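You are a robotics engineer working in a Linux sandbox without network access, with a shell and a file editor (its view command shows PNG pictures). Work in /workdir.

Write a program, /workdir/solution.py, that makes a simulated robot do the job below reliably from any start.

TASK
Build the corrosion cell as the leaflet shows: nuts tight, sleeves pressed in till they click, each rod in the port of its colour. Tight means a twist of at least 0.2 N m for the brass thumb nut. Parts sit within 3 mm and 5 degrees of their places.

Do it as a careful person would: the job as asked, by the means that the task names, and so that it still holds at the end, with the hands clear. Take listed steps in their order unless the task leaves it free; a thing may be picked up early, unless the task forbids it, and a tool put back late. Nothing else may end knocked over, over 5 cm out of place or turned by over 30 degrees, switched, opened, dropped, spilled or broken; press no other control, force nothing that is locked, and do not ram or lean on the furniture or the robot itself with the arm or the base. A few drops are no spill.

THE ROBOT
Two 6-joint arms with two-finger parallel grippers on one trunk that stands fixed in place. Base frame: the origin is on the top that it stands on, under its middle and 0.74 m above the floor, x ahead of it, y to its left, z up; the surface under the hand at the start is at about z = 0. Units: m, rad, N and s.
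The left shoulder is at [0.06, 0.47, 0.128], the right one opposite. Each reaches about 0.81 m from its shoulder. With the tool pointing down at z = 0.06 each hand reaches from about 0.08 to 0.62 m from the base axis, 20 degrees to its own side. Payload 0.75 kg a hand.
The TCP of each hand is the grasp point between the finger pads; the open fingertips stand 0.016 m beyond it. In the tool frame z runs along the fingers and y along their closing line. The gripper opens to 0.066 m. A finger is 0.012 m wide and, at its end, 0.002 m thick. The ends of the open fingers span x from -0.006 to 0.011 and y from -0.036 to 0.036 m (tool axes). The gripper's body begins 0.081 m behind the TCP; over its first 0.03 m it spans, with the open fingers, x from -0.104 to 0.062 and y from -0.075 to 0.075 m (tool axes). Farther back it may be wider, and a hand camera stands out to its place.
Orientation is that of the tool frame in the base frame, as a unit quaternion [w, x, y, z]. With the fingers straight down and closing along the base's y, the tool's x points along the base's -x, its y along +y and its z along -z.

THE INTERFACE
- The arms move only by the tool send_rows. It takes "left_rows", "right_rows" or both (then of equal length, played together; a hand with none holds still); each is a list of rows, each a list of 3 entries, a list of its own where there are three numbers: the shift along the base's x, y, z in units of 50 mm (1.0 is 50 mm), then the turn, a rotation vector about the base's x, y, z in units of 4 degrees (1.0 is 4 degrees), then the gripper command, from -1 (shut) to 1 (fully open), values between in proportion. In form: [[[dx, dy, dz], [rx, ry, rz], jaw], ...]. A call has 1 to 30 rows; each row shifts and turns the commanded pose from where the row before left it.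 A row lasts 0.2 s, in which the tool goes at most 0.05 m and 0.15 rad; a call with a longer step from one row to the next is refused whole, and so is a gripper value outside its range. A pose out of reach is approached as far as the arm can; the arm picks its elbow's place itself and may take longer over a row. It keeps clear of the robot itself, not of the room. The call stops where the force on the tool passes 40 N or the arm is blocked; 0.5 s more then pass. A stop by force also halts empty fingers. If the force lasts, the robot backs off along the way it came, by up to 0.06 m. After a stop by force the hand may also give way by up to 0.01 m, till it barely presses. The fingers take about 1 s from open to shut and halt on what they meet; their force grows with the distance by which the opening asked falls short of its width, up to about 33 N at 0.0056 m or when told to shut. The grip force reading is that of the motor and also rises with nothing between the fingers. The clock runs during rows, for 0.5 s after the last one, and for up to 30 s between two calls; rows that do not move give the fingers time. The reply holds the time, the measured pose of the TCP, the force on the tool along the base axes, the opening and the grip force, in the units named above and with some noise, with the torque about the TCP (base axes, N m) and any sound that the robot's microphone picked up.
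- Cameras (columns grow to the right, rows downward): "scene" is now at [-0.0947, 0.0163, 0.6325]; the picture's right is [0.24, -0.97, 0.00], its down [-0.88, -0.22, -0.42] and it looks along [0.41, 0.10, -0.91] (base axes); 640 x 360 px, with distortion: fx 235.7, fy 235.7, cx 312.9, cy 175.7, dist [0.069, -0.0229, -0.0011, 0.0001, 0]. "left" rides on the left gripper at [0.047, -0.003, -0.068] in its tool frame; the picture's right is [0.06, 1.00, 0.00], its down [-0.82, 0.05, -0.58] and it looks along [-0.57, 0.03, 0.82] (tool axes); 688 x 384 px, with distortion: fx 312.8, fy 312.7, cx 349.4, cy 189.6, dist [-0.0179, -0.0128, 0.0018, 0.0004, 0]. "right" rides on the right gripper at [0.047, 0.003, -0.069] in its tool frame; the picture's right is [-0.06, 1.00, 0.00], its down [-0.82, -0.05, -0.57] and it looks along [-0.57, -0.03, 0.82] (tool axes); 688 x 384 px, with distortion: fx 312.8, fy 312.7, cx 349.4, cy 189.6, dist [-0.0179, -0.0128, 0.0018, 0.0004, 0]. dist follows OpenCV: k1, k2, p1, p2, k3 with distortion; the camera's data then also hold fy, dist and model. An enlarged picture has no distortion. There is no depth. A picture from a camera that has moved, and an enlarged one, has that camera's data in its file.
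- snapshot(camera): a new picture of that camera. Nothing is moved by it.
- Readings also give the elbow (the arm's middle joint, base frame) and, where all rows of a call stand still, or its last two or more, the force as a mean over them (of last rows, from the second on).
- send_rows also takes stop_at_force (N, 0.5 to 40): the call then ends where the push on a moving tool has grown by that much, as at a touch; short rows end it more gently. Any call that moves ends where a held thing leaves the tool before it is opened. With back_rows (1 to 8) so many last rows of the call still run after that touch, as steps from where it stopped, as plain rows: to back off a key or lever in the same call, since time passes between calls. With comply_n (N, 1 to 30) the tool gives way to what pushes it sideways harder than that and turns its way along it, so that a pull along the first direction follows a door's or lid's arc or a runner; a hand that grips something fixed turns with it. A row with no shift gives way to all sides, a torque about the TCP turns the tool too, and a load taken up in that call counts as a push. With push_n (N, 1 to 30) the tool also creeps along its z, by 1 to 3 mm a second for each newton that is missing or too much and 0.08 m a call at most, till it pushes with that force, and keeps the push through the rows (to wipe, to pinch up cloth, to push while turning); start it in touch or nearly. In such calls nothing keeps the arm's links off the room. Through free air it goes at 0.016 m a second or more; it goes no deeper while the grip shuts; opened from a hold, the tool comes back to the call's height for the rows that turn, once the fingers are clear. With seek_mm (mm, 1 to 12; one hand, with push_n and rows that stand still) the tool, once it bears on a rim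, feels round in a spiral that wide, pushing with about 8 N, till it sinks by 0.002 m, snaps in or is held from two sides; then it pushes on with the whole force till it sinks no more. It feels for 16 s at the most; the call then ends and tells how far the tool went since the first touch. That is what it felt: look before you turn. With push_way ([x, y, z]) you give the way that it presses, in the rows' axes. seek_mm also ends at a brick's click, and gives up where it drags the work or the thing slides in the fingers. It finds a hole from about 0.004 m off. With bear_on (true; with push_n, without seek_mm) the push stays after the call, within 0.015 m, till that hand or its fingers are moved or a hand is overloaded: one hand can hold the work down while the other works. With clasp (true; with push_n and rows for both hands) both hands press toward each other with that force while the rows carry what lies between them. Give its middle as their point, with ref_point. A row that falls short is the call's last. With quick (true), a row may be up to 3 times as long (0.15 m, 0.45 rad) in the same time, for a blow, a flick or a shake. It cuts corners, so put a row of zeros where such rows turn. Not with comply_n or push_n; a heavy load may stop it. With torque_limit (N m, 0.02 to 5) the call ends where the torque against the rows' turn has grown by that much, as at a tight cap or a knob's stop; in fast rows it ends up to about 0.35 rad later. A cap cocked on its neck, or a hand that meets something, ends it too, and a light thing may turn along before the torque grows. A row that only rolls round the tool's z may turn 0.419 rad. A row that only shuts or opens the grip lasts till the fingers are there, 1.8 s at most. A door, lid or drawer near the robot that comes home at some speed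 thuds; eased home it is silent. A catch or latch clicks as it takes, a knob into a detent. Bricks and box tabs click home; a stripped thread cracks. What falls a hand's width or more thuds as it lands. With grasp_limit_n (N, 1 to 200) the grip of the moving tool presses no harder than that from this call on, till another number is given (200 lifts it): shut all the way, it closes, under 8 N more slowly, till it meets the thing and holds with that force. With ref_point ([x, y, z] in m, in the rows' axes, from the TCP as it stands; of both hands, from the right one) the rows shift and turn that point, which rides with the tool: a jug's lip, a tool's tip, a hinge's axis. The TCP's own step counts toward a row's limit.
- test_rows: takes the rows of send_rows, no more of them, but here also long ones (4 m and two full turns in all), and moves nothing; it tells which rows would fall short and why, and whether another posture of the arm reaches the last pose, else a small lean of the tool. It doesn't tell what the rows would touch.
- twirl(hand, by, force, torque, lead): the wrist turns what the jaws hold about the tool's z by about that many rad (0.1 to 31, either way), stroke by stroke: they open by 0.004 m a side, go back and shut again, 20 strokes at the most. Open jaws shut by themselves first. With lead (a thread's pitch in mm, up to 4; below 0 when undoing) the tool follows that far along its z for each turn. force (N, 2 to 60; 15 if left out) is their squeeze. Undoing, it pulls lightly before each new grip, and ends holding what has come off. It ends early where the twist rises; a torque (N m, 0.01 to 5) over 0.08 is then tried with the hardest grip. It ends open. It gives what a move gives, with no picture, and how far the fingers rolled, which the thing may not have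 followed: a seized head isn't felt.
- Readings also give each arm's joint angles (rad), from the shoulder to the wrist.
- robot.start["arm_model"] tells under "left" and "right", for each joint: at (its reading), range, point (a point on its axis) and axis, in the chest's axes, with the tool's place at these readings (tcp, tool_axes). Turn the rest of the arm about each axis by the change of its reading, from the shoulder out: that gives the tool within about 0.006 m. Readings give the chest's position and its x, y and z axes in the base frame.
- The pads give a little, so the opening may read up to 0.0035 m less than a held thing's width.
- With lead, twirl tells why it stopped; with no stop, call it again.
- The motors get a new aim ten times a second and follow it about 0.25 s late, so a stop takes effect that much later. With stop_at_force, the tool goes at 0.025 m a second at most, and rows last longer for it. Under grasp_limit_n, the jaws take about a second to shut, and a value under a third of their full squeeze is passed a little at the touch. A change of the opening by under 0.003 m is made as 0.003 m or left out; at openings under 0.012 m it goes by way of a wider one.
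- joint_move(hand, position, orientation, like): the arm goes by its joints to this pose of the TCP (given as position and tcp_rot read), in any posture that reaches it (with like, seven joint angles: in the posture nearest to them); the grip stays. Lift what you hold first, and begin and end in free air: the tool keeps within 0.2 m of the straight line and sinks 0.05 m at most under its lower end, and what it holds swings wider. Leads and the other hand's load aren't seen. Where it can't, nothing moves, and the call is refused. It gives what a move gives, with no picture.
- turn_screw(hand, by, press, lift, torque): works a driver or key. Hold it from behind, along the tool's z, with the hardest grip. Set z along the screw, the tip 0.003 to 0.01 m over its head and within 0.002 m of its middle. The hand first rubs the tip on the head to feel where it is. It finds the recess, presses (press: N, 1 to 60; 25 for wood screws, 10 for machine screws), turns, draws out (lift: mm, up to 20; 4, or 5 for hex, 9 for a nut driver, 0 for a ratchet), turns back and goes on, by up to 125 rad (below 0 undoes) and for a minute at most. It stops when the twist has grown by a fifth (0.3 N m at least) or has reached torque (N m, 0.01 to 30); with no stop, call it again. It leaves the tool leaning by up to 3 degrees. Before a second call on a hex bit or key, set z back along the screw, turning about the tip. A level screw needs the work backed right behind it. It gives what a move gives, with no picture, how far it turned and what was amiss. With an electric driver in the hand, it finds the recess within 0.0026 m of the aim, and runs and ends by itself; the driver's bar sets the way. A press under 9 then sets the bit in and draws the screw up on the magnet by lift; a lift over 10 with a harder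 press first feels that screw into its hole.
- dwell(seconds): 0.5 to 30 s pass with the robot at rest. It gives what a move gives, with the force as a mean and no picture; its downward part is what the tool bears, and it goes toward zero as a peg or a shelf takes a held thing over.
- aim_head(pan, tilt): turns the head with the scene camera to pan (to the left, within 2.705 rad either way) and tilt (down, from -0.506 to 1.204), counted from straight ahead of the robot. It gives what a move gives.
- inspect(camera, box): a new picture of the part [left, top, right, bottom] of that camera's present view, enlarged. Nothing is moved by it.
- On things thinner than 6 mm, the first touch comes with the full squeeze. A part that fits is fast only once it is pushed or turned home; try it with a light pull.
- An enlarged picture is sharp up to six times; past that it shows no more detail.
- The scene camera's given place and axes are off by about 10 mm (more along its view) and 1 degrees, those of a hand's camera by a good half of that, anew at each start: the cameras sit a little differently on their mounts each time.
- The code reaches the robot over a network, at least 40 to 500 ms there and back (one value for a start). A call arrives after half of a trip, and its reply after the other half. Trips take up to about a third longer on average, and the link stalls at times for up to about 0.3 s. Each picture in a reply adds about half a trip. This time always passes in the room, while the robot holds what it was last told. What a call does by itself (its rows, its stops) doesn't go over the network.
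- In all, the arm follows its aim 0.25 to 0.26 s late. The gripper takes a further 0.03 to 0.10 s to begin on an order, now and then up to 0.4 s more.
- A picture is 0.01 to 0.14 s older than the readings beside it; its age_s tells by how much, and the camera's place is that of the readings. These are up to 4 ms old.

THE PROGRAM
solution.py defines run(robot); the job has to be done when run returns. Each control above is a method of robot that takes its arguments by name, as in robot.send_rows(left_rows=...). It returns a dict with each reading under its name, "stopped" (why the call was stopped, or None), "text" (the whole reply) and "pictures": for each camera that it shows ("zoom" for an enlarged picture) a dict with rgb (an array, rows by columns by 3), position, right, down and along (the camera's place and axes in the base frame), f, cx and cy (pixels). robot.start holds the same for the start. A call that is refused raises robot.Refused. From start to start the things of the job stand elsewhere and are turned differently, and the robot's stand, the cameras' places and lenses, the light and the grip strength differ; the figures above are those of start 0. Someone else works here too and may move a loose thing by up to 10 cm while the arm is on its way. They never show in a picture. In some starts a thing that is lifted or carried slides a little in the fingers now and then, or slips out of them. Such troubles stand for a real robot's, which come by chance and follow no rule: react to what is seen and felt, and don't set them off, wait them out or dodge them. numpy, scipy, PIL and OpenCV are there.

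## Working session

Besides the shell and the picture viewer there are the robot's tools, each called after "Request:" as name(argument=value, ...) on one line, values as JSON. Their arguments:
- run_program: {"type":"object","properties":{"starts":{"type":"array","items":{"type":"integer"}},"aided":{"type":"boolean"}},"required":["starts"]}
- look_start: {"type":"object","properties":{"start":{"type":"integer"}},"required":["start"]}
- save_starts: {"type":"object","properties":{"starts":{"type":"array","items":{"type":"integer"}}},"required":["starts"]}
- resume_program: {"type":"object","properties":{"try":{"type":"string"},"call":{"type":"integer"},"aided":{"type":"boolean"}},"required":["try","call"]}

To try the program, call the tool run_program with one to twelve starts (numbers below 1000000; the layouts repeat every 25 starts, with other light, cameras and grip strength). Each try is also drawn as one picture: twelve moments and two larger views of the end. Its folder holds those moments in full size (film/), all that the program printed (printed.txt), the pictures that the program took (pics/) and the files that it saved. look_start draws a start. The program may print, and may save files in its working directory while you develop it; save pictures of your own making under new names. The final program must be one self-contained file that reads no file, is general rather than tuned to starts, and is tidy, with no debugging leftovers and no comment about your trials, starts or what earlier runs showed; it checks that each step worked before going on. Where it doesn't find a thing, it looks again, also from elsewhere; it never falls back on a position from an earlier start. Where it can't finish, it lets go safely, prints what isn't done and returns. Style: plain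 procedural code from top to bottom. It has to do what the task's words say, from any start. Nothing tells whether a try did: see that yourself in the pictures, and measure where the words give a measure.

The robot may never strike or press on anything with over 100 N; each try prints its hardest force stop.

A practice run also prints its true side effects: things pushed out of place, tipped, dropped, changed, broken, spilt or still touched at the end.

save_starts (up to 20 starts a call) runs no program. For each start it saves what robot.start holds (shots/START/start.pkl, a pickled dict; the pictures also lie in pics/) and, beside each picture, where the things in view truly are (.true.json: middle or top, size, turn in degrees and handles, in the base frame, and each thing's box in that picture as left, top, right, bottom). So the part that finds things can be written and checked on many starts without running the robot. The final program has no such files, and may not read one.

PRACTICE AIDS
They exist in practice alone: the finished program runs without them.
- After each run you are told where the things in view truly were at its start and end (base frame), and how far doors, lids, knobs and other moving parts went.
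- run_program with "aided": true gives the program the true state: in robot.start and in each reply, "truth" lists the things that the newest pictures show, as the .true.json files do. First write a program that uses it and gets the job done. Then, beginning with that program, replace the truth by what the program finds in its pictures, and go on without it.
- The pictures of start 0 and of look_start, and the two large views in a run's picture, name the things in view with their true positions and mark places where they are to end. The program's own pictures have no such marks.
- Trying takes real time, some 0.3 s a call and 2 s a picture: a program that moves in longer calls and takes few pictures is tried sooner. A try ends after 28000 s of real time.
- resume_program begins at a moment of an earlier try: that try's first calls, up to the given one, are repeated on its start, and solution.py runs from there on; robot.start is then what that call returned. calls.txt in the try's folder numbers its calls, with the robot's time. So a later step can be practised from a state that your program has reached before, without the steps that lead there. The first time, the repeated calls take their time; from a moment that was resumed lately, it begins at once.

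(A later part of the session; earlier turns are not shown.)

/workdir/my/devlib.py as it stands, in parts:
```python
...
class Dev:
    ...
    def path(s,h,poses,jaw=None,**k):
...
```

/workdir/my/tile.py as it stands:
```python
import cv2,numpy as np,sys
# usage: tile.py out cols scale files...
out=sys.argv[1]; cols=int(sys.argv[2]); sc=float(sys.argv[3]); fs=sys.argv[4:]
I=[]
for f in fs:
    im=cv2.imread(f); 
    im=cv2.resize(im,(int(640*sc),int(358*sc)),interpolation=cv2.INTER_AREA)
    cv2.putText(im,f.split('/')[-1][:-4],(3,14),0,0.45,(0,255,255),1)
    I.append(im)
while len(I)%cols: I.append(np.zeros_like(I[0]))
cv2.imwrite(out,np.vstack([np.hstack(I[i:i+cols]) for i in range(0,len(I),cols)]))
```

```bash
cd /workdir; cat src/i_steps*; cat my/z_hooks.py
```

```text
# ---------------------------------------------------------------- putting a part in its place

def look_at_cell(arm, heading=0.0):
    """Views the cell from above and measures where it stands."""
    mark = cell_mark(arm["things"])
    travel(arm, viewpoint(arm, apply(the(arm["things"], "stand")["pose"], (0, 0, 0.08)), 0.24, heading))
    locate(arm, mark, 0.012)


def check_seated(arm, part, seat):
    """Looks whether a part that was let go sits on its seat, and if so makes it part of the cell."""
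    things, kind = arm["things"], part["kind"]
    stand, pinch = the(things, "stand"), (0, 0, HANDLING[kind]["height"])
    for heading in (None, 0.0, 1.6)[1 if MODELS[kind]["radius"] > 0.02 else 0:]:
        part["pose"] = stand["pose"] @ seat
        if heading is not None:
            travel(arm, viewpoint(arm, apply(part["pose"], pinch), 0.2, heading))
        if kind != "lid":
            locate(arm, cell_mark(things), 0.008)
        part["pose"] = stand["pose"] @ seat
        T = measure(arm, part, 0.008)
        if T is not None:
            error = apply(T, pinch) - apply(part["pose"], pinch)
            note('seated',part['name'],error*1e3)
            if length(error[:2]) < 3 * MM and abs(error[2]) < 3 * MM:
                x, y, _ = apply(inverse(part["pose"]), T[:3, 3])
                part["seat"] = seat @ pose((x, y, 0)) if kind == "jar" else seat
                return
    part["pose"] = T
    raise Trouble("the %s does not sit in its place" % part["name"])


def install(arm, part, how, seat):
    """Takes a loose part and puts it on its seat, which is given in the stand's frame."""
    things, kind = arm["things"], part["kind"]
    stand, handling = the(things, "stand"), HANDLING[kind]
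    if kind == "lid":
        look_at_cell(arm)
    pick(arm, part, how, aslant=fallen(part["pose"]))
    seat = seat @ turned_to_suit(arm, stand["pose"] @ seat)
    travel(arm, raised(stand["pose"] @ seat, handling["rise"]) @ inverse(arm["grip"]))
    see_load(arm)
    if kind != "lid":
        locate(arm, cell_mark(things), 0.012)
    before = clicks(arm)
    lower(arm, stand["pose"] @ seat, handling["entry"], handling["rest"])
    if kind == "sleeve" and how[2] < 7 * DEG:
        press(arm, stand["pose"] @ seat @ inverse(arm["grip"]), before)
    let_go(arm)
    part["fast"] = clicks(arm) > before if kind == "sleeve" else kind != "nut"
    if clicks(arm) < before:
        in_port(things, "sleeve", seat)["fast"] = False
    check_seated(arm, part, raised(seat, 0.0 if part["fast"] else handling["rest"]))


def in_turn(job, parts, seats):
    """The parts, led by the one for the first seat, in such an order that one hand reaches each part and its seat."""
    cell = the(job["things"], "stand")["pose"]
    costs = [[min(max(0, reach_of(arm, part["pose"]) - 0.5) ** 2 + 3 * max(0, reach_of(arm, cell @ seat) - 0.5) ** 2
                  for arm in job["arms"]) for part in parts] for seat in seats]
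    return [parts[i] for i in linear_sum_assignment(costs)[1]]


def free_places(job, part, room):
    """Places on the bench, well apart, with this much room for a part; those that both hands reach come first."""
    points, places = lattice(0.12, 0.48, -0.36, 0.36, 0, 0, 0.03), []
    points = points[distances(points + 0.01 * UP, obstacles(job["things"], [part])) > room]
    for point in sorted(points, key=lambda p: max(reach_of(arm, pose(p)) for arm in job["arms"])):
        places += [point] if all(length(point - place) > 0.1 for place in places) else []
    return places


def bring_nearer(job, part, seat):
    """Moves a part to a free place on the bench from which it can be brought to its seat. Returns whether it could."""
    arms = job["arms"]
    for point in free_places(job, part, MODELS[part["kind"]]["radius"] + 0.025)[:6]:
        place = upright(*point, yaw_of(part["pose"]))
        cost, arm, how = plan_grasp(arms, part, place)
        if cost < math.inf and plan_grasp(arms, dict(part, pose=place, tried=[]), seat)[0] < math.inf:
            note('PLAN','NEARER',arm['side'],np.array(how[1:])/DEG,cost,fmt(place))
            pick(arm, part, how)
            set_down(arm, place @ turned_to_suit(arm, place))
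            part["tried"] = []
            return True
    return False


def handy_lies(job, part, places):
    """Poses in which a small part can be laid on one of these places such that a hand can stand it up from there."""
    kind, hold, around, lies = part["kind"], HANDLING[part["kind"]], obstacles(job["things"], [part]), []
    for place in places:
        costs = []
        for heading in HEADINGS[::2]:
            T = resting(kind, rot_z(heading) @ rot_y(math.pi / 2), place)
            if distances(load_points(kind, T)[:, :3], around).min() > 0.015:
                hands = [grasp_pose(T, hold, heading, -0.75), grasp_pose(T, hold, heading + math.pi, 0.75)]
                costs.append((min(aslant_cost(arm, hold, hand, around) for arm in job["arms"] for hand in hands), T))
        lies += [T for cost, T in costs if cost < min(cost for cost, _ in costs) + 1]
    return lies


def rescue(job, part):
    """Moves a small part that has fallen or is hard to get at to a free place. Returns whether it could.

    The part is stood up if the hand can turn that far, else laid down or left on its head. A rod is always laid down.
    """
    kind, places = part["kind"], (free_places(job, part, 0.07) + free_places(job, part, 0.04))[:5]
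    for tilt in (90,) if "rod" in kind else (0, 90, 180):
        targets = handy_lies(job, part, places) if tilt == 90 else [resting(kind, rot_y(tilt * DEG), p) for p in places]
        cost, arm, how, target = plan_righting(job["arms"], part, targets, usual_holds(kind) + other_holds(kind))
        note('PLAN','RESCUE',part['name'],fmt(part['pose']),cost,arm and (arm['side'],how[0]["height"],np.array(how[1:])/DEG,fmt(target)))
        if cost < math.inf:
            pick(arm, part, how, aslant=True)
            part["home"], part["tried"] = target @ turned_to_suit(arm, target), []
            set_down(arm, part["home"])
            return True
    return False


def plan_install(arms, part, seat):
    """The cost of bringing a part straight to its seat, the arm for it and its grip."""
    if not fallen(part["pose"]):
        return plan_grasp(arms, part, seat)
    return plan_righting(arms, part, [seat], usual_holds(part["kind"]) if "rod" in part["kind"] else [])[:3]


def make_handier(job, part, seat):
    """Moves a part that no hand can bring straight to its seat. Returns whether it could."""
    if fallen(part["pose"]):
        return rescue(job, part)
    return "rod" not in part["kind"] and (bring_nearer(job, part, seat) or part["kind"] in SMALL and rescue(job, part))


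def cut_margins(job, level):
    """Gives up some of the room that is kept round the leaflet and, at the second level, round the grippers."""
    the(job["things"], "leaflet")["doubt"] = -SPARE if level else 0.0
    for arm in job["arms"]:
        arm["slim"] = 0.7 * SPARE if level > 1 else 0.0


def install_next(job, name, seats):
    """Puts one of the loose parts of this name on the first of the seats that are left for them."""
    things = job["things"]
    find(job, things)
    parts = in_turn(job, [thing for thing in things if thing["name"] == name and thing["seat"] is None], seats)
    parts = [part for part in parts if lowest(part["kind"], part["pose"]) > 0.08] or parts
    seat = the(things, "stand")["pose"] @ seats[0]
    for level in range(3):
        cut_margins(job, level)
        for _ in range(3):
            for part in parts:
                cost, arm, how = plan_install(job["arms"], part, seat)
                note('PLAN',part['name'],arm and arm['side'],how and np.array(how[1:])/DEG,cost,level)
                if cost < math.inf:
                    return install(arm, part, how, seats[0])
            if not any(make_handier(job, part, seat) for part in parts):
                break
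    for part in parts:
        part["pose"] = None
    raise Trouble("no hand can bring the %s to its place" % name)


# ---------------------------------------------------------------- working on a part in the cell

def upright_hand(job, part, opening, pose_of, turns):
    """The arm, and heading and pitch, with which a hand works on a part of the cell as nearly upright as can be."""
    around, options = obstacles(job["things"], [part]), []
    for arm in job["arms"]:
        for pitch in np.arange(9) * 1.5 * DEG:
            for heading in bearing(arm["side"], part["pose"][:3, 3]) + np.array(turns):
                T = pose_of(part, heading, pitch)
                cost = pose_cost(arm, [T, backed_off(T, HOVER)], opening, around)
                options.append((cost + 12 * pitch, len(options), arm, heading, pitch))
    cost, _, arm, heading, pitch = min(options)
    note('UPRIGHT',part['name'],arm['side'],heading/DEG,pitch/DEG,cost)
    if cost == math.inf:
        raise Trouble("no hand reaches the %s in its place" % part["name"])
    return arm, heading, pitch


def hover_over(job, part, opening, pose_of, turns):
    """Brings a hand over a part of the cell, measures the cell, and returns the arm, its heading and its pitch."""
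    find(job, job["things"])
    arm, heading, pitch = upright_hand(job, part, opening, pose_of, turns)
    arm["opening"] = opening
    travel(arm, backed_off(pose_of(part, heading, pitch), HOVER))
    locate(arm, cell_mark(job["things"]), 0.012)
    return arm, heading, pitch


# ---------------------------------------------------------------- the sleeves

# The height, on each part, of the face that the fingertips press on, and their opening for it.
PRESSING = {"sleeve": (0.0225, 0.0125), "rod": (0.113, 0.008), "long rod": (0.131, 0.008)}


def in_port(things, kind, seat):
    """The sleeve or rod that sits on the axis of a seat, or None."""
    seated = [thing for thing in things if kind in thing["kind"] and thing["seat"] is not None]
    return next((thing for thing in seated if apart(thing["seat"], seat) < 0.01), None)


def press(arm, T, before):
    """Pushes straight down, ever harder, till one more click is heard or the hand sinks past T."""
    start = arm["q"].copy()
    for force in np.arange(9, 39, 3):
        if clicks(arm) > before or hand_at(arm)[2, 3] < T[2, 3] - 0.003 or length(arm["force"]) > 36:
            return
        if play(arm, [start - force * levers(arm, start)[:, 2] / STIFFNESS] * 2):
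            return
        note('press',force,(hand_at(arm)[:3,3]-T[:3,3])*1e3,arm['force'],arm['width'])


def fingertips_on(part, heading, pitch):
    R = tool_axes(heading, pitch)
    return pose(apply(part["pose"], (0, 0, PRESSING[part["kind"]][0])) - R @ TIP, R)


def press_home(job, sleeve):
    """Presses with the fingertips on a sleeve that stands in its port, or on the cap of the rod in it."""
    part = in_port(job["things"], "rod", sleeve["seat"]) or sleeve
    arm, heading, pitch = hover_over(job, part, PRESSING[part["kind"]][1], fingertips_on, HEADINGS)
    T, before = fingertips_on(part, heading, pitch), clicks(arm)
    close_in(arm, raised(T, 0.005 if part is sleeve else 0.013))
    dip(arm, hand_at(arm)[2, 3] - T[2, 3] + 0.002)
    press(arm, T, before)
    glide(arm, hand_at(arm))
    lift(arm, 0.05)
    if clicks(arm) > before:
        sleeve["fast"] = True


# ---------------------------------------------------------------- the nuts

LEAD = 1.25 * MM / (2 * math.pi)    # the thread's way for each rad
SNUG, TIGHT, FIRM = 0.1, 0.22, 0.3      # twists in N m; the task asks for 0.2
NUT_OPENING = 0.037


def on_nut(nut, heading, pitch):
    return grasp_pose(nut["pose"], HANDLING["nut"], heading, pitch) @ pose((PAD_MIDDLE, 0, 0))


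def nut_height(nut):
    return nut["seat"][2, 3] - NUT_SEAT * MM


def set_nut_height(things, nut, height):
    nut["seat"] = raised(nut["seat"], float(np.clip(height, 0, HANDLING["nut"]["rest"])) - nut_height(nut))
    nut["pose"] = the(things, "stand")["pose"] @ nut["seat"]


def surround_nut(job, nut):
    """Puts open fingers round a nut on its stud. Returns the arm and the angles between which its hand can roll."""
    arm, heading, pitch = hover_over(job, nut, NUT_OPENING + 0.003, on_nut, [0.0])
    arm["hold"] = HANDLING["nut"]
    close_in(arm, on_nut(nut, heading, pitch))
    around, body, span = obstacles(job["things"], [nut]), hand_points(arm, NUT_OPENING)[-len(BODY_POINTS):], []
    for sign in (-1, 1):
        postures = [np.r_[arm["aim"][:5], sign * a] for a in np.arange(0.5, 2.65, 0.15)]
        free = [clearance(arm["side"], q, hand_at(arm, q), body, around) > 0.012 for q in postures]
        span.append(postures[max(0, (free + [False]).index(False) - 1)][5])
    note('span',span)
    return arm, span


def regrip(arm, nut, angle, force):
    """Lets go of the nut, rolls back to an angle, follows the nut down and grips it again at the right height."""
    above = lambda: hand_at(arm)[2, 3] - on_nut(nut, 0.0, 0.0)[2, 3]
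    set_opening(arm, NUT_OPENING)
    if roll(arm, angle):
        raise Trouble("the fingers met something beside a nut")
    for _ in range(3):
        for attempt in range(4):
            if not -3 * MM < above() < (1.2 + 0.6 * attempt) * MM:
                note('   off by %.1f'%(above()*1e3),(arm['q']-arm['aim'])*1e3)
                learn_sag(arm, 1.0 if attempt else 0.0)
                dip(arm, above() - np.sign(above()) * 0.5 * MM)
        shut(arm, force)
        note('regrip',(hand_at(arm)[:3,3]-on_nut(nut,0,0)[:3,3])*1e3,arm['width'],arm['reply'][arm['side']+'_grip_force'])
        if grips(arm) and abs(above()) < 4 * MM:
            return
        set_opening(arm, NUT_OPENING)
    raise Trouble("the fingers lost a nut")


def turn_nut(arm, nut, angle, step, **limit):
    """Rolls the gripped nut on by an angle. Returns whether the twist reached the limit on the way."""
    start, height = arm["q"][5], nut_height(nut)
    set_nut_height(arm["things"], nut, height - angle * LEAD)
    stopped = roll(arm, arm["aim"][5] + angle, step, **limit)
    note('turned %.2f of %.2f'%(arm['q'][5]-start,angle),limit,'lag %.1f torque %.2f'%((arm['aim'][5]-arm['q'][5])*1e3,arm['reply'][arm['side']+'_ft_torque'][2]),arm['force'],(hand_at(arm)[:3,3]-on_nut(nut,0,0)[:3,3])*1e3)
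    set_nut_height(arm["things"], nut, height - (arm["q"][5] - start) * LEAD)
    if not grips(arm) or stopped and "torque" not in stopped:
        raise Trouble("the fingers lost a nut")
    return bool(stopped)


def leave_nut(arm):
    set_opening(arm, NUT_OPENING)
    lift(arm, 0.05)


def run_down(job, nut):
    """Spins a nut down, with a light grip, till it is a little above the lid, which one nut alone would tilt."""
    arm, (low, high) = surround_nut(job, nut)
    while nut_height(nut) > 1.4 * MM:
        angle = min(high - low, (nut_height(nut) - 1.2 * MM) / LEAD)
        regrip(arm, nut, max(low, min(-angle / 2, high - angle)), 14)
        turn_nut(arm, nut, angle, 0.4)
    leave_nut(arm)


def snug_down(job, nut):
    """Turns a nut till it bears on the lid."""
    arm, (low, high) = surround_nut(job, nut)
    for _ in range(math.ceil(30 / (high - low))):
        regrip(arm, nut, low, 200)
        if turn_nut(arm, nut, high - low, 0.3, torque_limit=SNUG):
            return leave_nut(arm)
    raise Trouble("a nut does not come down on the lid")


def tighten(job, nut):
    """Turns a nut in short strokes, since slipping fingers drag the cell, till it is tight, and then a little more."""
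    arm, _ = surround_nut(job, nut)
    for _ in range(12):
        regrip(arm, nut, -0.5, 200)
        if turn_nut(arm, nut, 0.8, 0.1, torque_limit=TIGHT):
            nut["fast"] = True
            turn_nut(arm, nut, 0.45, 0.08, torque_limit=FIRM)
            return leave_nut(arm)
    raise Trouble("a nut does not get tight")
# ---- development hooks (not part of the final program)
import os as _os, pickle as _pk, time as _time, traceback as _tb
np.set_printoptions(precision=2,suppress=True,linewidth=200)
_LOG=open('log.txt','w'); _os.makedirs('dbg',exist_ok=True); _os.makedirs('states',exist_ok=True)
_S={'calls':0,'clock':0,'n':0,'t0':_time.time(),'truth':None}
def note(*a): print('[%d|%.0f|%.0f]'%(_S['calls'],_S['clock'],_time.time()-_S['t0']),*a,file=_LOG,flush=True)
def fmt(T): return '(%.1f %.1f %.1f | tilt %.1f %.1f yaw %.1f)'%(*(T[:3,3]*1000),T[0,2]/DEG,T[1,2]/DEG,yaw_of(T)/DEG)
def tru(kind,T):
    w={'rod':'electrode','long rod':'electrode'}.get(kind,kind); c=[t for t in _S['truth'] or [] if t['name'].split()[-1] in (w,kind.split()[-1])]
    if not c: return ''
    t=min(c,key=lambda t:length(np.subtract(t['centre'][:2],T[:2,3])))
    return 'TRUE %.0f %.0f z %.0f..%.0f yaw %s'%(t['centre'][0]*1e3,t['centre'][1]*1e3,t['foot_top_z'][0]*1e3,t['foot_top_z'][1]*1e3,t.get('yaw')) if length(np.subtract(t['centre'][:2],T[:2,3]))<0.06 else ''
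class Wrap:
    def __init__(s,rb): s.rb=rb; s.start=rb.start; s.Refused=rb.Refused
    def __getattr__(s,name):
        def call(**k):
            r=getattr(s.rb,name)(**k); _S['calls']+=1; _S['clock']=r.get('clock',_S['clock'])
            if r.get('truth'): _S['truth']=r['truth']
            extra=[l for l in r['text'].split('\n') if not l.startswith(('clock','left_','right_','chest','head pan','left joints allow','right joints allow','taken')) and 'times; it has' not in l]
            if name not in('snapshot','inspect','joint_move') and (r['stopped'] or 'heard' in r['text'] or 'out of reach' in r['text'] or 'push_n' in k):
                h=k.get('hand') or ('left' if 'left_rows' in k else 'right')
                note('   >',name,'F',r.get(h+'_ft_force'),'w',r.get(h+'_gripper_width'),'|',' / '.join(extra)[:420])
            return r
        return call
def _draw(view,P):
    im=np.ascontiguousarray((255*(np.clip(view['rgb'][:,:,::-1],0,255)/255)**0.8).astype(np.uint8))
    for k,pts in enumerate(P):
        for u in project(view,pts):
            if abs(u).max()<3000: cv2.circle(im,tuple(int(v) for v in u*8),7,[(255,0,255),(0,255,255),(255,255,0)][k%3],-1,cv2.LINE_AA,3)
    return im
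def dbg(view,name,*items,others=(),**extra):
    _S['n']+=1; f='dbg/%03d_%s'%(_S['n'],name.replace(' ','_'))
    cv2.imwrite(f+'.jpg',_draw(view,[apply(T,outline(MODELS[k],T,view,others,7)[0]) for k,T in items]))
    d={k:v for k,v in view.items() if k not in('rgb','raw','hidden','hsv')}; d['pic']={k:v for k,v in view['raw'].items() if k!='rgb'}
    d['jpg']=cv2.imencode('.jpg',np.clip(view['raw']['rgb'],0,255).astype(np.uint8),[cv2.IMWRITE_JPEG_QUALITY,97])[1]; d['hidden']=None if view['hidden'] is None else cv2.imencode('.png',view['hidden'])[1]; d.update(extra,others=others)
    _pk.dump(d,open(f+'.pkl','wb'))
    return '#%d'%_S['n']
_make_view=make_view
def make_view(picture,camera,tint=None):
    v=_make_view(picture,camera,tint); v["raw"]=picture; v["tint"]=tint; return v
def checkpoint(job):
    rb=job['robot']
    for o in [job]+job['arms']: o['robot']=None
    _pk.dump(dict(job=job,calls=_S['calls'],pictures={k:dict(p,rgb=p['rgb'][:,:,:1]*0) for k,p in rb.start['pictures'].items()}),open('states/%d.pkl'%_S['calls'],'wb'))
    for o in [job]+job['arms']: o['robot']=rb
    return ''
def trouble_picture(job):
    return _tb.format_exc().strip().split('\n')[-3].strip()[-60:]
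def load_state(path,robot):
    pass
    d=_pk.load(open(path,'rb')); _S['calls']=d['calls']; robot.start=dict(robot.start,pictures=d['pictures']); job=d['job']
    for o in [job]+job['arms']: o['robot']=robot
    for t in job['things']: t['tried']=[(*x,0.0)[:3] for x in t.get('tried',[])]
    for a in job['arms']: a.setdefault('slim',0.0); a.setdefault('given',CAMERA_MOUNT[a['side']]); a.setdefault('tint',np.ones(3))
    job.setdefault('tint',np.ones(3))
    return job
_run=run
def run(robot):
    try: _run(Wrap(robot))
    finally: note('END','rss %.0f MB cpu %.0f'%(_res.getrusage(0).ru_maxrss/1e3,_time.process_time())); print('calls',_S['calls'],'clock %.0f'%_S['clock'],'real %.0f'%(_time.time()-_S['t0']))
import resource as _res
_end=note
```

```bash
cd /workdir; ls runs/055_start226/dbg | grep -E '^11[4-9]|^12[0-2]'; grep -nE '#11[4-9]|#12[0-2]' runs/055_start226/log.txt | cut -c1-220; python3 my/tile.py my/a.png 2 1.0 runs/055_start226/dbg/116_lie_sleeve.jpg runs/055_start226/dbg/118_lie_sleeve.jpg; grep -n "given\|shift\|def look" my/mock.py | head
```

```text
114_lie_sleeve.jpg
114_lie_sleeve.pkl
115_lie_sleeve.jpg
115_lie_sleeve.pkl
116_lie_sleeve.jpg
116_lie_sleeve.pkl
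117_lie_sleeve.jpg
117_lie_sleeve.pkl
118_lie_sleeve.jpg
118_lie_sleeve.pkl
119_search.jpg
119_search.pkl
120_lie_sleeve.jpg
120_lie_sleeve.pkl
121_lie_sleeve.jpg
121_lie_sleeve.pkl
122_lie_sleeve.jpg
122_lie_sleeve.pkl
426:[543|1102|1761] lie sleeve #114 [ 314.  -256.    15.4] (329.2 -249.0 26.3 | tilt -51.9 24.3 yaw 154.9) tilt 90 evidence -10 share 0.49 
428:[544|1102|1768] lie sleeve #115 [ 276. -380.   42.] (260.0 -389.3 54.5 | tilt 54.7 3.2 yaw 2.8) tilt 73 evidence 27 share 0.50 
430:[545|1102|1773] lie sleeve #116 [ 274. -334.   42.] (279.4 -314.5 44.6 | tilt -15.5 -14.3 yaw -135.2) tilt 22 evidence -36 share 0.20 
432:[546|1102|1778] lie sleeve #117 [ 272. -296.   42.] (277.8 -277.9 43.1 | tilt -15.3 -17.0 yaw -134.7) tilt 24 evidence -35 share 0.16 
434:[547|1102|1782] lie sleeve #118 [ 278. -420.   42.] (285.8 -411.4 42.0 | tilt -15.1 -16.9 yaw -134.7) tilt 23 evidence -20 share 0.28 
435:[549|1124|1786] search view [ 566. -362.    0.] #119
437:[550|1124|1790] lie sleeve #120 [ 576. -240.    0.] (594.9 -239.5 2.0 | tilt -21.0 -16.1 yaw -135.8) tilt 27 evidence -11 share 0.50 
439:[551|1124|1794] lie sleeve #121 [ 574. -528.    0.] (570.4 -528.0 11.3 | tilt 46.5 33.5 yaw 35.8) tilt 90 evidence -22 share 0.44 
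441:[552|1124|1798] lie sleeve #122 [ 576. -256.    0.] (581.8 -255.3 2.5 | tilt -18.5 -18.5 yaw -135.0) tilt 27 evidence -33 share 0.28 
23:def look(arm,points=None): pass
58:                T=shifted(t['pose'],polar(rng.uniform(0.03,0.1),rng.uniform(0,7))+(0,))
```

```bash
cd /workdir; for s in 31 39 229 226 93; do echo == $s; grep -nE 'TROUBLE|stopped|Stopped|force on' runs/055_start$s/log.txt | cut -c1-260 | head -20; done; cat my/lg.sh
```

```text
== 31
292:[393|761|1256]    > send_rows F [3.8, 6.0, 3.0] w 0.0259 | stopped in row 10 (right hand): the torque grew by the amount asked; the commanded pose is now the measured one
302:[411|803|1307]    > send_rows F [-2.1, 2.7, -0.2] w 0.0261 | stopped in row 5 (left hand): the torque grew by the amount asked; the commanded pose is now the measured one
313:[430|844|1357]    > send_rows F [0.0, -0.9, 0.0] w 0.0259 | stopped in row 7 (right hand): the torque grew by the amount asked; the commanded pose is now the measured one
322:[444|864|1373]    > send_rows F [-4.4, -6.3, -0.5] w 0.0259 | stopped in row 4 (right hand): the torque grew by the amount asked; the commanded pose is now the measured one
324:[445|866|1377]    > send_rows F [-4.4, -6.5, 0.0] w 0.0258 | stopped in row 5 (right hand): the torque grew by the amount asked; the commanded pose is now the measured one
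334:[463|902|1416]    > send_rows F [-2.0, 3.4, -0.6] w 0.0259 | stopped in row 7 (left hand): the torque grew by the amount asked; the commanded pose is now the measured one
336:[464|905|1423]    > send_rows F [-1.6, 3.2, 0.0] w 0.0259 | stopped in row 7 (left hand): the torque grew by the amount asked; the commanded pose is now the measured one
346:[483|939|1458]    > send_rows F [-1.3, -2.5, 0.2] w 0.0259 | stopped in row 5 (right hand): the torque grew by the amount asked; the commanded pose is now the measured one
348:[484|940|1462]    > send_rows F [-1.6, -2.2, 0.0] w 0.0259 | stopped in row 5 (right hand): the torque grew by the amount asked; the commanded pose is now the measured one
399:[548|1034|1588]    > send_rows F [3.4, 5.8, 3.0] w 0.0198 | heard: snap / stops so far: 1, the hardest at 45 N / stopped in row 2 (right hand): the force on the tool passed its limit at 45 N (the readings are from after the stop); the commanded pose is now
== 39
196:[243|446|800]    > send_rows F [7.2, 0.7, 0.8] w 0.0 | stopped in row 7 (right hand): the held thing left the tool; the commanded pose is now the measured one
197:[243|446|800] TROUBLE the right arm was stopped on its way: stopped in row 7 (right hand): the held thing left the tool; the commanded pose is now the measured one File "solution.py", line 814, in play_freely
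311:[430|829|1364]    > send_rows F [-0.8, 1.9, -1.4] w 0.0 | stopped in row 4 (left hand): the held thing left the tool; the commanded pose is now the measured one
313:[430|829|1364] TROUBLE the fingers lost a nut File "solution.py", line 2284, in turn_nut
322:[448|858|1395]    > send_rows F [5.6, -8.8, 4.0] w 0.0264 | stopped in row 8 (left hand): the torque grew by the amount asked; the commanded pose is now the measured one
332:[470|904|1448]    > send_rows F [-0.4, 0.0, 0.8] w 0.026 | stopped in row 7 (right hand): the torque grew by the amount asked; the commanded pose is now the measured one
347:[492|942|1496]    > send_rows F [-0.6, 0.7, -0.1] w 0.0261 | stopped in row 8 (right hand): the torque grew by the amount asked; the commanded pose is now the measured one
355:[506|962|1514]    > send_rows F [-2.1, -2.8, 0.4] w 0.026 | stopped in row 4 (right hand): the torque grew by the amount asked; the commanded pose is now the measured one
357:[507|965|1521]    > send_rows F [-2.6, -2.7, -0.7] w 0.026 | stopped in row 7 (right hand): the torque grew by the amount asked; the commanded pose is now the measured one
367:[526|994|1557]    > send_rows F [1.4, 2.0, 0.9] w 0.0259 | stopped in row 7 (right hand): the torque grew by the amount asked; the commanded pose is now the measured one
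369:[527|997|1564]    > send_rows F [-1.2, 0.3, 0.5] w 0.026 | stopped in row 7 (right hand): the torque grew by the amount asked; the commanded pose is now the measured one
380:[545|1022|1595]    > send_rows F [3.4, 4.2, 2.6] w 0.026 | stopped in row 5 (right hand): the torque grew by the amount asked; the commanded pose is now the measured one
382:[546|1024|1600]    > send_rows F [0.9, 2.1, -0.2] w 0.026 | stopped in row 5 (right hand): the torque grew by the amount asked; the commanded pose is now the measured one
== 229
248:[321|733|1122]    > send_rows F [0.5, 4.1, 1.1] w 0.0 | stopped in row 7 (right hand): the held thing left the tool; the commanded pose is now the measured one
250:[321|733|1122] TROUBLE the fingers lost a nut File "solution.py", line 2284, in turn_nut
291:[388|898|1373]    > send_rows F [-4.3, -7.7, 0.1] w 0.0258 | stopped in row 14 (right hand): the torque grew by the amount asked; the commanded pose is now the measured one
301:[406|940|1433]    > send_rows F [1.7, 4.9, 5.3] w 0.0261 | stopped in row 14 (right hand): the torque grew by the amount asked; the commanded pose is now the measured one
314:[425|981|1476]    > send_rows F [-0.2, 1.1, -0.1] w 0.0258 | stopped in row 4 (right hand): the torque grew by the amount asked; the commanded pose is now the measured one
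322:[440|1008|1497]    > send_rows F [-5.0, -7.5, -0.1] w 0.0261 | stopped in row 4 (right hand): the torque grew by the amount asked; the commanded pose is now the measured one
324:[441|1010|1502]    > send_rows F [-4.3, -8.0, -0.7] w 0.0261 | stopped in row 5 (right hand): the torque grew by the amount asked; the commanded pose is now the measured one
334:[460|1045|1543]    > send_rows F [2.1, 9.0, 6.1] w 0.0261 | stopped in row 6 (right hand): the torque grew by the amount asked; the commanded pose is now the measured one
336:[461|1048|1551]    > send_rows F [1.3, 7.7, 5.2] w 0.0261 | stopped in row 7 (right hand): the torque grew by the amount asked; the commanded pose is now the measured one
346:[477|1078|1587]    > send_rows F [-1.3, 0.4, 0.3] w 0.0261 | stopped in row 5 (right hand): the torque grew by the amount asked; the commanded pose is now the measured one
348:[478|1080|1593]    > send_rows F [0.2, 0.6, 0.5] w 0.0261 | stopped in row 5 (right hand): the torque grew by the amount asked; the commanded pose is now the measured one
== 226
283:[393|791|1341]    > send_rows F [-2.6, -4.7, 0.5] w 0.0259 | stopped in row 14 (right hand): the torque grew by the amount asked; the commanded pose is now the measured one
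293:[413|836|1396]    > send_rows F [1.3, -0.6, 1.1] w 0.0262 | stopped in row 7 (left hand): the torque grew by the amount asked; the commanded pose is now the measured one
303:[431|875|1445]    > send_rows F [0.6, -0.5, -0.2] w 0.0259 | stopped in row 10 (right hand): the torque grew by the amount asked; the commanded pose is now the measured one
311:[446|896|1463]    > send_rows F [-3.4, -5.8, -0.1] w 0.0264 | stopped in row 4 (right hand): the torque grew by the amount asked; the commanded pose is now the measured one
322:[466|936|1509]    > send_rows F [0.1, 0.3, 0.8] w 0.0259 | stopped in row 5 (left hand): the torque grew by the amount asked; the commanded pose is now the measured one
324:[467|938|1515]    > send_rows F [0.3, 0.5, -0.3] w 0.0259 | stopped in row 6 (left hand): the torque grew by the amount asked; the commanded pose is now the measured one
334:[484|972|1552]    > send_rows F [-0.6, -1.3, 0.2] w 0.0262 | stopped in row 4 (right hand): the torque grew by the amount asked; the commanded pose is now the measured one
336:[485|974|1560]    > send_rows F [0.0, -2.1, 0.5] w 0.0259 | stopped in row 7 (right hand): the torque grew by the amount asked; the commanded pose is now the measured one
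343:[492|988|1576] TROUBLE the sleeve is not where it was File "solution.py", line 1442, in locate
== 93
270:[367|853|1307]    > send_rows F [-6.6, 12.1, -0.1] w 0.0259 | stopped in row 12 (left hand): the torque grew by the amount asked; the commanded pose is now the measured one
278:[382|892|1350]    > send_rows F [0.1, -0.8, 0.4] w 0.026 | stopped in row 18 (right hand): the torque grew by the amount asked; the commanded pose is now the measured one
288:[399|935|1397]    > send_rows F [-0.3, 0.8, -0.4] w 0.0259 | stopped in row 6 (left hand): the torque grew by the amount asked; the commanded pose is now the measured one
300:[416|966|1422]    > send_rows F [-7.8, 13.3, 0.2] w 0.0263 | stopped in row 4 (left hand): the torque grew by the amount asked; the commanded pose is now the measured one
302:[417|968|1429]    > send_rows F [-7.1, 12.2, -0.6] w 0.0259 | stopped in row 7 (left hand): the torque grew by the amount asked; the commanded pose is now the measured one
312:[438|1015|1476]    > send_rows F [-1.8, -3.0, -0.1] w 0.0262 | stopped in row 8 (right hand): the torque grew by the amount asked; the commanded pose is now the measured one
323:[458|1060|1527]    > send_rows F [-0.1, 2.7, 0.2] w 0.0259 | stopped in row 7 (left hand): the torque grew by the amount asked; the commanded pose is now the measured one
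325:[459|1062|1533]    > send_rows F [-0.1, 2.2, -0.5] w 0.0259 | stopped in row 5 (left hand): the torque grew by the amount asked; the commanded pose is now the measured one
#!/bin/bash
# lg.sh rundir from to [pattern]  -> compact log lines between two call numbers
awk -F'[][|]' -v a=${2:-0} -v b=${3:-99999} '/^\[/{c=$2} c>=a&&c<=b' /workdir/runs/$(cd /workdir/runs; ls -d $1 2>/dev/null || ls -d $1*)/log.txt | grep -v '  spot\|  placing\|span\|torque grew' | grep -E "${4:-.}" | sed -E 's/ TRUE/ T/g; s/\| tilt/|/g; s/^\[([0-9]+)\|[0-9]+\|[0-9]+\]/\1/; s/ was \([^)]*\)//; s/ +/ /g; s/yaw //g; s/-0\.0 /0 /g; s/ 0\.0 / 0 /g' | cut -c1-${W:-170}
```

View /workdir/my/a.png

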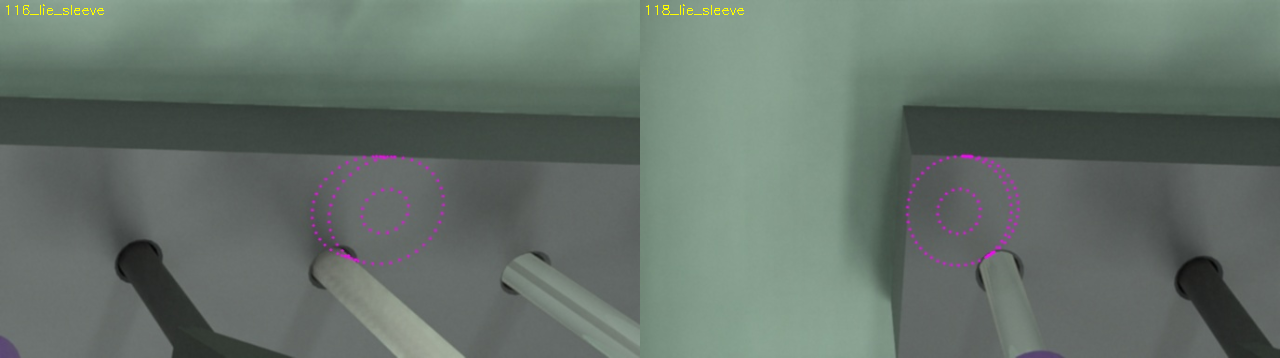

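```bash
cd /workdir; echo 31; W=230 my/lg.sh 055_start31 528 556; echo 39; W=220 my/lg.sh 055_start39 400 450; echo 229; W=220 my/lg.sh 055_start229 295 335
```

```text
31
528 closed 0.0197 32.9
530 load sleeve #89 0.96 [ 0.56 -0.09 -0.1 -0.16 -0.24 0. ] (540.5 -241.7 40.9 | -0.2 0.3 -0.1) 
532 load sleeve #90 0.95 [ 0.03 -0.02 -0.04 -0. 0.06 -0. ] (282.9 23.1 144.1 | -0.1 0.3 18.7) 
533 measure lid #91 (305.2 0.3 93.5 | 0 0 -6.6) 0.97 
536 load sleeve #92 0.95 [ 0. 0. 0.01 -0. 0.04 -0. ] (280.4 23.5 114.4 | -0.4 -1.0 18.2) 
536 line_up [0.16 1.12] 10.9 [ 0.12 0.34 -9.84 1.44 4.73 6.27]
538 line_up [ 0.09 -0.51] 5.0 [-0.49 2.79 -5.2 -0.45 6.88 -1.21]
539 dipped to -6.9 of -8.0 [ 0.85 0. -6.9 ] [-1.9 -3.8 -1. ]
539 lowered to 2.1 [0.85 0. 2.1 ] drift [-0.4 -0.54 0. ]
540 press 9 [-0.56 -0.23 2.12] [ 3.1 11.3 14.2] 0.0197
541 press 12 [-0.52 -0.45 2.07] [ 1.4 10.3 14.9] 0.0197
542 press 15 [-1. -0.23 2.13] [ 0.4 9.5 17.9] 0.0197
543 press 18 [-0.56 -0.22 2.26] [-0.3 8.7 20.5] 0.0197
544 press 21 [-1.33 -0.53 1.09] [-1.6 8.7 22.4] 0.0197
545 press 24 [-1.06 -0.54 0.63] [-0.7 12.5 26.3] 0.0197
546 press 27 [-1.26 -0.31 0.62] [-7.1 1.7 24.4] 0.0197
547 press 30 [-1.26 -0.85 -0.25] [-1.9 13. 29.4] 0.0197
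548 > send_rows F [3.4, 5.8, 3.0] w 0.0198 | heard: snap / stops so far: 1, the hardest at 45 N / stopped in row 2 (right hand): the force on the tool passed its limit at 45 N (the readings are from after the stop); the commanded 
550 > send_rows F [-4.7, -8.6, -2.9] w 0.0277 | heard: pop / stops so far: 1, the hardest at 45 N
552 measure lid #93 (305.4 0.2 93.5 | -0.1 -0.1 -6.4) 0.97 
553 measure sleeve #94 (280.8 22.5 96.7 | 0 -0.1 18.6) 0.92 
553 seated sleeve [-0.24 0.01 1.2 ]
553 STEP install_next ['sleeve'] 
553 PLAN sleeve right [40. 0.] 2.0670534718191163 0
39
401 regrip [ 2. 0.34 -0.54] 0.0263 11.7
402 turned 5.19 of 5.20 {} lag 13.7 torque 0.07 [8.5 8.6 0.9] [-1.11 2.71 0.39]
405 regrip [ 0.19 0.44 -0.54] 0.0264 12.2
406 turned 5.19 of 5.20 {} lag 13.7 torque 0.04 [0.7 1.9 0.2] [-1. 1.7 0.61]
409 regrip [0.4 0.64 0.39] 0.0264 12.0
410 turned 5.19 of 5.20 {} lag 12.2 torque 0.02 [7.8 8. 0. ] [-1.21 1.5 1.75]
412 STEP snug_down [] 
412 UPRIGHT nut left -54.58866354071744 6.0 2.860904959595487
415 measure lid #84 (392.7 -67.7 93.5 | 0 0.1 86.7) 0.98 
421 closed in (-0.4 -0.3 -0.6 | -0.1 -0.1 0.1)
424 regrip [-0.37 0.05 -1.72] 0.0264 32.9
425 turned 5.19 of 5.20 {'torque_limit': 0.1} lag 15.2 torque 0.03 [-5.6 7.8 -0.1] [ 0.4 1.52 -2.8 ]
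427 off by -7.5 [30.49 4.66 17.98 14.25 6.09 24.45]
429 regrip [7.11 5.17 0.73] 0.0248 32.8
430 > send_rows F [-0.8, 1.9, -1.4] w 0 | stopped in row 4 (left hand): the held thing left the tool; the commanded pose is now the measured one
430 turned 0.60 of 5.20 {'torque_limit': 0.1} lag 0 torque -0.02 [-0.8 1.9 -1.4] [19.4 14.5 1.48]
430 TROUBLE the fingers lost a nut File "solution.py", line 2284, in turn_nut
432 STEP snug_down [] 
432 UPRIGHT nut left -54.55738902875831 6.0 3.1548776677368355
436 measure lid #85 (398.4 -76.1 93.7 | 0 0.1 83.4) 0.95 
442 closed in (0.0 -1.1 1.1 | 0 0 -0.0)
444 off by -3.1 [-1.62 -2.53 14.83 -0.68 -9.65 4.5 ]
445 off by 1.9 [ -1.62 -3.25 13.29 -0.68 -12.72 1.44]
447 regrip [-0.38 1.74 0.47] 0.0261 32.5
448 turned 1.41 of 5.20 {'torque_limit': 0.1} lag 0 torque -0.13 [ 5.6 -8.8 4. ] [-0.28 2.12 1.02]
229
297 regrip [-0.84 0.82 -0.37] 0.0264 12.5
298 turned 5.19 of 5.20 {} lag 12.2 torque 0.06 [ 2.9 10. -0.5] [-1.62 1.39 -0.12]
301 regrip [0.09 0.51 0.21] 0.0264 11.8
302 turned 5.19 of 5.20 {} lag 12.2 torque 0.04 [2.1 8.5 0.4] [-2.4 -0.1 -0.26]
304 off by 1.6 [-2.42 -1.13 3.58 1.08 1.39 -1.63]
306 regrip [0.08 0.49 2.37] 0.0264 12.4
307 turned 5.19 of 5.20 {} lag 13.7 torque 0.05 [-3.1 -4.3 -4. ] [-4.68 0.59 1.57]
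309 off by 3.4 [-0.88 -3.61 3.58 1.08 1.39 -1.63]
311 regrip [-0.21 0.56 -0.7 ] 0.0264 12.2
312 turned 5.19 of 5.20 {} lag 12.2 torque 0.03 [-2.6 -7.1 -3.7] [-5.24 1.49 -0.33]
315 regrip [-1.42 1.01 2.18] 0.0261 12.8
316 turned 5.18 of 5.20 {} lag 16.8 torque 0.05 [-4.2 -8.3 -5.4] [-7.48 2.75 2.97]
318 off by 3.4 [-0.88 -2.53 5.12 2.62 -4.75 -4.7 ]
320 regrip [-3.74 0.95 0.45] 0.0261 11.7
321 > send_rows F [0.5, 4.1, 1.1] w 0 | stopped in row 7 (right hand): the held thing left the tool; the commanded pose is now the measured one
321 turned 2.02 of 5.20 {} lag 0 torque -0.03 [0.5 4.1 1.1] [12.67 -5.28 3.08]
321 TROUBLE the fingers lost a nut File "solution.py", line 2284, in turn_nut
323 STEP run_down [] 
323 UPRIGHT nut right 72.73608369367767 0 1.1855494325311027
327 measure lid #67 (243.8 -31.0 93.7 | -0.1 0.4 -1.9) 0.99 
330 closed in (0.4 -0.9 -0.4 | -0.1 -0.1 0.2)
332 off by 2.7 [-1.01 -3.77 -2.37 -0.45 2.31 -0.12]
334 regrip [ 0.83 -0.41 -1.04] 0.0264 12.0
335 turned 3.69 of 3.70 {} lag 12.1 torque 0.04 [1.1 3.3 0. ] [-2.15 1.09 -0.77]
```

```bash
cd /workdir; cat > my/drag.py <<'E'
import re,glob,sys,numpy as np
rows=[];R=[];Tn=[]
for d in sorted(sum([glob.glob('runs/%s_start*'%p) for p in sys.argv[1:]],[])):
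    try: L=open(d+'/log.txt').read().split('\n')
    except: continue
    step='';lids=[];mx=0;low=0;mr=0
    for l in L:
        m=re.search(r'STEP (\w+) (\[.*?\])',l)
        if m: step=m.group(1)+m.group(2)
        m=re.search(r'measure lid #\d+ \(([-\d.]+) ([-\d.]+) ([-\d.]+) \| tilt \S+ \S+ yaw ([-\d.]+)\) ([\d.]+)',l)
        if m and float(m.group(3))>80 and float(m.group(5))>.6: lids.append((step,)+tuple(map(float,m.groups())))
        m=re.search(r'regrip \[(.*?)\]',l)
        if m: v=np.array(m.group(1).split(),float); R.append(v); mr=max(mr,np.hypot(*v[:2]))
        m=re.search(r'turned .*\[(.*?)\]$',l)
        if m: v=np.array(m.group(1).split(),float); Tn.append(v); mx=max(mx,np.hypot(*v[:2])); low=min(low,v[2])
    if len(lids)<5: continue
    a=np.array([x[1:] for x in lids]); 
    def last(s): 
        i=[k for k,x in enumerate(lids) if x[0].startswith(s)]
        return a[i[0]] if i else a[-1]
    p=[a[0],last('run_down'),last('snug'),last('tighten'),last("install_next['sleeve"),last("install_next['green"),a[-1]]
    print(d[5:].ljust(14),' '.join('%4.1f'%np.hypot(*(y-x)[:2]) for x,y in zip(p,p[1:])),' total %4.1f mm %4.1f deg'%(np.hypot(*(a[-1]-a[0])[:2]),(a[-1][3]-a[0][3]+180)%360-180),' max regrip %.1f turn %.1f low %.1f'%(mr,mx,low))
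for n,v in (('regrip',R),('turn',Tn)):
    v=np.array(v); print(n,len(v),np.percentile(np.hypot(v[:,0],v[:,1]),[50,75,90,95,99]).round(1),np.percentile(v[:,2],[1,5,50,95,99]).round(1))
E
python3 my/drag.py 046 049 055; ls runs | sed 's/_start.*//' | uniq -c | tail -22 | tr '\n' ' '
```

```text
046_start64     0.7  0.5  0.1  0.9  0.8  1.1  total  0.3 mm -0.6 deg  max regrip 2.1 turn 3.1 low -6.4
046_start65     0.1  0.3  0.1  0.7  0.6  0.4  total  1.1 mm  0.1 deg  max regrip 2.3 turn 2.8 low -4.9
046_start66     1.2  1.4  2.9  0.4  0.4  0.4  total  1.8 mm  0.8 deg  max regrip 3.5 turn 5.0 low -1.9
046_start67     0.5  0.3  0.0  0.2  0.9  1.3  total  1.0 mm -0.2 deg  max regrip 2.5 turn 2.7 low -1.8
046_start68     0.7  0.5  0.4  0.4  1.2  0.7  total  1.2 mm -0.4 deg  max regrip 2.2 turn 2.5 low -3.5
046_start69     0.0  8.1  0.0  0.0  0.0  0.0  total  8.1 mm  5.8 deg  max regrip 0.9 turn 8.8 low -10.3
046_start75     0.6  0.4  1.2  0.2  0.4  0.6  total  1.6 mm -0.8 deg  max regrip 3.0 turn 3.5 low -2.7
046_start76     0.3  0.5  0.3  0.4  1.2  0.8  total  1.0 mm -1.0 deg  max regrip 2.6 turn 3.0 low -2.2
046_start77     0.5  0.1  0.2  0.1  0.6  0.3  total  0.9 mm  0.2 deg  max regrip 2.5 turn 3.6 low -4.2
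046_start78     0.5  0.4  0.7  0.7  0.5  0.1  total  0.5 mm -0.7 deg  max regrip 1.9 turn 2.1 low -2.2
046_start79     1.0  0.4  0.4  0.2  0.4  0.5  total  0.9 mm -0.5 deg  max regrip 2.5 turn 2.9 low -1.7
046_start80     0.6  0.1  0.5  0.9  0.3  0.5  total  1.3 mm -0.5 deg  max regrip 2.0 turn 2.7 low -2.2
049_start81     0.4  0.1  1.0  0.4  0.2  0.3  total  1.1 mm -0.6 deg  max regrip 3.0 turn 2.2 low -3.9
049_start82     0.4  0.3  0.4  1.4  2.0  1.9  total  1.7 mm -0.3 deg  max regrip 3.2 turn 3.5 low -1.7
049_start83     0.8  0.3  0.4  0.4  0.9  0.4  total  0.2 mm -0.4 deg  max regrip 1.7 turn 4.2 low -2.1
049_start84     0.4  1.4  0.8  0.4  0.4  0.4  total  2.6 mm -0.8 deg  max regrip 1.7 turn 2.5 low -1.8
049_start85     0.6  1.5  1.5  0.1  0.8  0.6  total  3.1 mm -0.6 deg  max regrip 2.4 turn 3.0 low -1.4
049_start86     0.8  0.9  0.4  0.4  1.1  0.9  total  1.2 mm -1.1 deg  max regrip 2.6 turn 2.6 low -2.5
049_start87     0.4  1.2  1.7  0.2  0.3  0.3  total  2.6 mm -1.6 deg  max regrip 3.7 turn 4.6 low -2.6
049_start88     0.9  0.2  0.4  1.0  1.1  1.1  total  0.7 mm -0.6 deg  max regrip 2.4 turn 2.7 low -2.0
049_start89     0.3  0.4  0.9  1.0  0.2  0.0  total  0.2 mm -0.9 deg  max regrip 2.7 turn 3.5 low -3.5
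049_start91     0.2  0.1  0.2  0.2  0.8  0.6  total  1.2 mm -0.5 deg  max regrip 1.9 turn 1.7 low -2.4
049_start92     0.5  0.7  0.6  0.7  1.3  1.5  total  0.3 mm  0.0 deg  max regrip 1.7 turn 1.8 low -1.9
055_start225    0.4  0.5  0.3  0.1  0.1  0.5  total  1.1 mm -0.8 deg  max regrip 1.7 turn 2.1 low -1.5
055_start226    0.4  0.2  0.4  0.2  1.2  0.7  total  0.5 mm -1.0 deg  max regrip 1.7 turn 3.2 low -1.2
055_start227    0.6  2.6  0.6  0.8  0.7  0.1  total  2.1 mm  0.0 deg  max regrip 1.8 turn 2.7 low -1.9
055_start229    0.4  4.2  0.7  0.1  0.2  0.4  total  4.2 mm -0.1 deg  max regrip 3.9 turn 13.7 low -3.6
055_start230    0.5  0.5  0.4  1.6  1.4  0.7  total  3.2 mm  0.1 deg  max regrip 1.6 turn 2.3 low -1.4
055_start31     0.5  0.4  0.4  0.2  0.2  0.9  total  1.0 mm -0.6 deg  max regrip 2.0 turn 2.7 low -3.3
055_start37     3.3  1.7  1.2  0.5  4.0  0.0  total  3.6 mm  1.2 deg  max regrip 2.9 turn 2.7 low -1.8
055_start39     0.2  1.4 10.2  0.4  0.6  0.8  total 11.1 mm -4.5 deg  max regrip 8.8 turn 24.2 low -2.8
055_start42     0.6  0.2  0.1  0.2  0.7  1.2  total  0.8 mm -0.5 deg  max regrip 2.8 turn 2.1 low -2.1
055_start93     0.4  1.1  0.5  0.8  1.1  0.6  total  1.2 mm -0.1 deg  max regrip 1.8 turn 2.9 low -2.7
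055_start94     0.3  0.4  0.4  0.8  1.1  1.3  total  1.2 mm -0.3 deg  max regrip 2.8 turn 2.6 low -2.9
regrip 966 [1.1 1.6 2.  2.3 2.9] [-4.  -2.4  0.2  1.6  2.3]
turn 1064 [1.2 1.7 2.3 2.7 3.5] [-3.6 -1.9  0.5  2.   2.9]
      1 029       1 030       1 031      12 032      12 033       1 034       1 035       1 036       1 037      12 038      12 039      12 040      12 046       1 047       1 048      12 049       1 050       1 051       1 052       1 053       1 054      12 055 
```

```bash
cd /workdir; ls runs/055_start39 runs/055_start39/* | head -30; ls runs/*.png 2>/dev/null | tail -3; python3 -c "
import json;d=json.load(open('shots/0/pics/000_scene.true.json')) if __import__('os').path.exists('shots/0/pics/000_scene.true.json') else None
print(json.dumps(d)[:2500])"; ls shots/0 shots/0/pics start0/pics
```

```text
runs/055_start39/calls.txt
runs/055_start39/film.png
runs/055_start39/log.txt
runs/055_start39/printed.txt
runs/055_start39/solution.py

runs/055_start39:
calls.txt
dbg
film.png
log.txt
printed.txt
solution.py
states

runs/055_start39/dbg:
001_scene.jpg
001_scene.pkl
002_cal_stand.jpg
002_cal_stand.pkl
003_cal_stand.jpg
003_cal_stand.pkl
004_cal_stand.jpg
004_cal_stand.pkl
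005_cal_stand.jpg
005_cal_stand.pkl
006_cal_stand.jpg
006_cal_stand.pkl
007_cal_lid.jpg
007_cal_lid.pkl
{"time_s": 0.0, "things": [{"name": "cell stand", "centre": [0.163, -0.066, 0.06], "size": [0.156, 0.156, 0.12], "yaw": -65.0, "tilt": 0, "foot_top_z": [0.0, 0.12], "box": [338, 154, 404, 221]}, {"name": "glass jar", "centre": [0.121, 0.155, 0.041], "size": [0.1, 0.1, 0.082], "yaw": -83.0, "tilt": 0, "foot_top_z": [0.0, 0.082], "box": [265, 162, 305, 207]}, {"name": "orange rim gasket", "centre": [0.361, 0.117, 0.006], "size": [0.112, 0.112, 0.011], "yaw": -66.0, "tilt": 0, "foot_top_z": [0.0, 0.011], "box": [302, 111, 337, 142]}, {"name": "white cell lid", "centre": [0.322, 0.402, 0.014], "size": [0.156, 0.156, 0.028], "yaw": -25.0, "tilt": 0, "foot_top_z": [0.0, 0.028], "box": [208, 100, 258, 139]}, {"name": "green specimen rod", "centre": [0.38, -0.273, 0.077], "size": [0.016, 0.016, 0.141], "yaw": -90.0, "tilt": 0, "foot_top_z": [0.006, 0.147], "box": [449, 114, 475, 140]}, {"name": "purple gas tube", "centre": [0.38, -0.365, 0.068], "size": [0.016, 0.016, 0.123], "yaw": -90.0, "tilt": 0, "foot_top_z": [0.006, 0.129], "box": [483, 125, 510, 146]}, {"name": "red graphite rod", "centre": [0.38, -0.135, 0.068], "size": [0.016, 0.016, 0.123], "yaw": -90.0, "tilt": 0, "foot_top_z": [0.006, 0.129], "box": [401, 110, 416, 131]}, {"name": "red graphite rod", "centre": [0.38, -0.319, 0.068], "size": [0.016, 0.016, 0.123], "yaw": -90.0, "tilt": 0, "foot_top_z": [0.006, 0.129], "box": [466, 122, 490, 143]}, {"name": "blue reference electrode", "centre": [0.38, -0.227, 0.068], "size": [0.016, 0.016, 0.123], "yaw": -90.0, "tilt": 0, "foot_top_z": [0.006, 0.129], "box": [432, 116, 452, 137]}, {"name": "yellow temperature probe", "centre": [0.38, -0.181, 0.068], "size": [0.016, 0.016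, 0.123], "yaw": -90.0, "tilt": 0, "foot_top_z": [0.006, 0.129], "box": [417, 113, 433, 135]}, {"name": "brass thumb nut", "centre": [0.26, -0.205, 0.008], "size": [0.027, 0.027, 0.015], "yaw": -141.0, "tilt": 0, "foot_top_z": [0.0, 0.015], "box": [414, 169, 425, 179]}, {"name": "brass thumb nut", "centre": [0.178, -0.325, 0.008], "size": [0.027, 0.027, 0.015], "yaw": -135.0, "tilt": 0, "foot_top_z": [0.0, 0.015], "box": [458, 205, 472, 216]}, {"name": "brass thumb nut", "centre": [0.278, -0.297, 0.008], "size": [0.027, 0.027, 0.015], "yaw": -71.0, "tilt": 0, "foot_top_z": [0.0, 0.015], "box": [447, 171, 459, 181]}, {"name": "black port sleeve", "centre": [0.234, -0.438, 0.012], "size": [0.021, 0.021, 0.023], "yaw": -91.0, "tilt": 0, "foot_top_z": [0.0, 0.023], "box": [504, 196, 517, 205]
shots/0:
pics
start.pkl

shots/0/pics:
000_left.json
000_left.png
000_left.true.json
000_right.json
000_right.png
000_right.true.json
000_scene.json
000_scene.png
000_scene.true.json

start0/pics:
000_left.json
000_left.png
000_right.json
000_right.png
000_scene.json
000_scene.png
```

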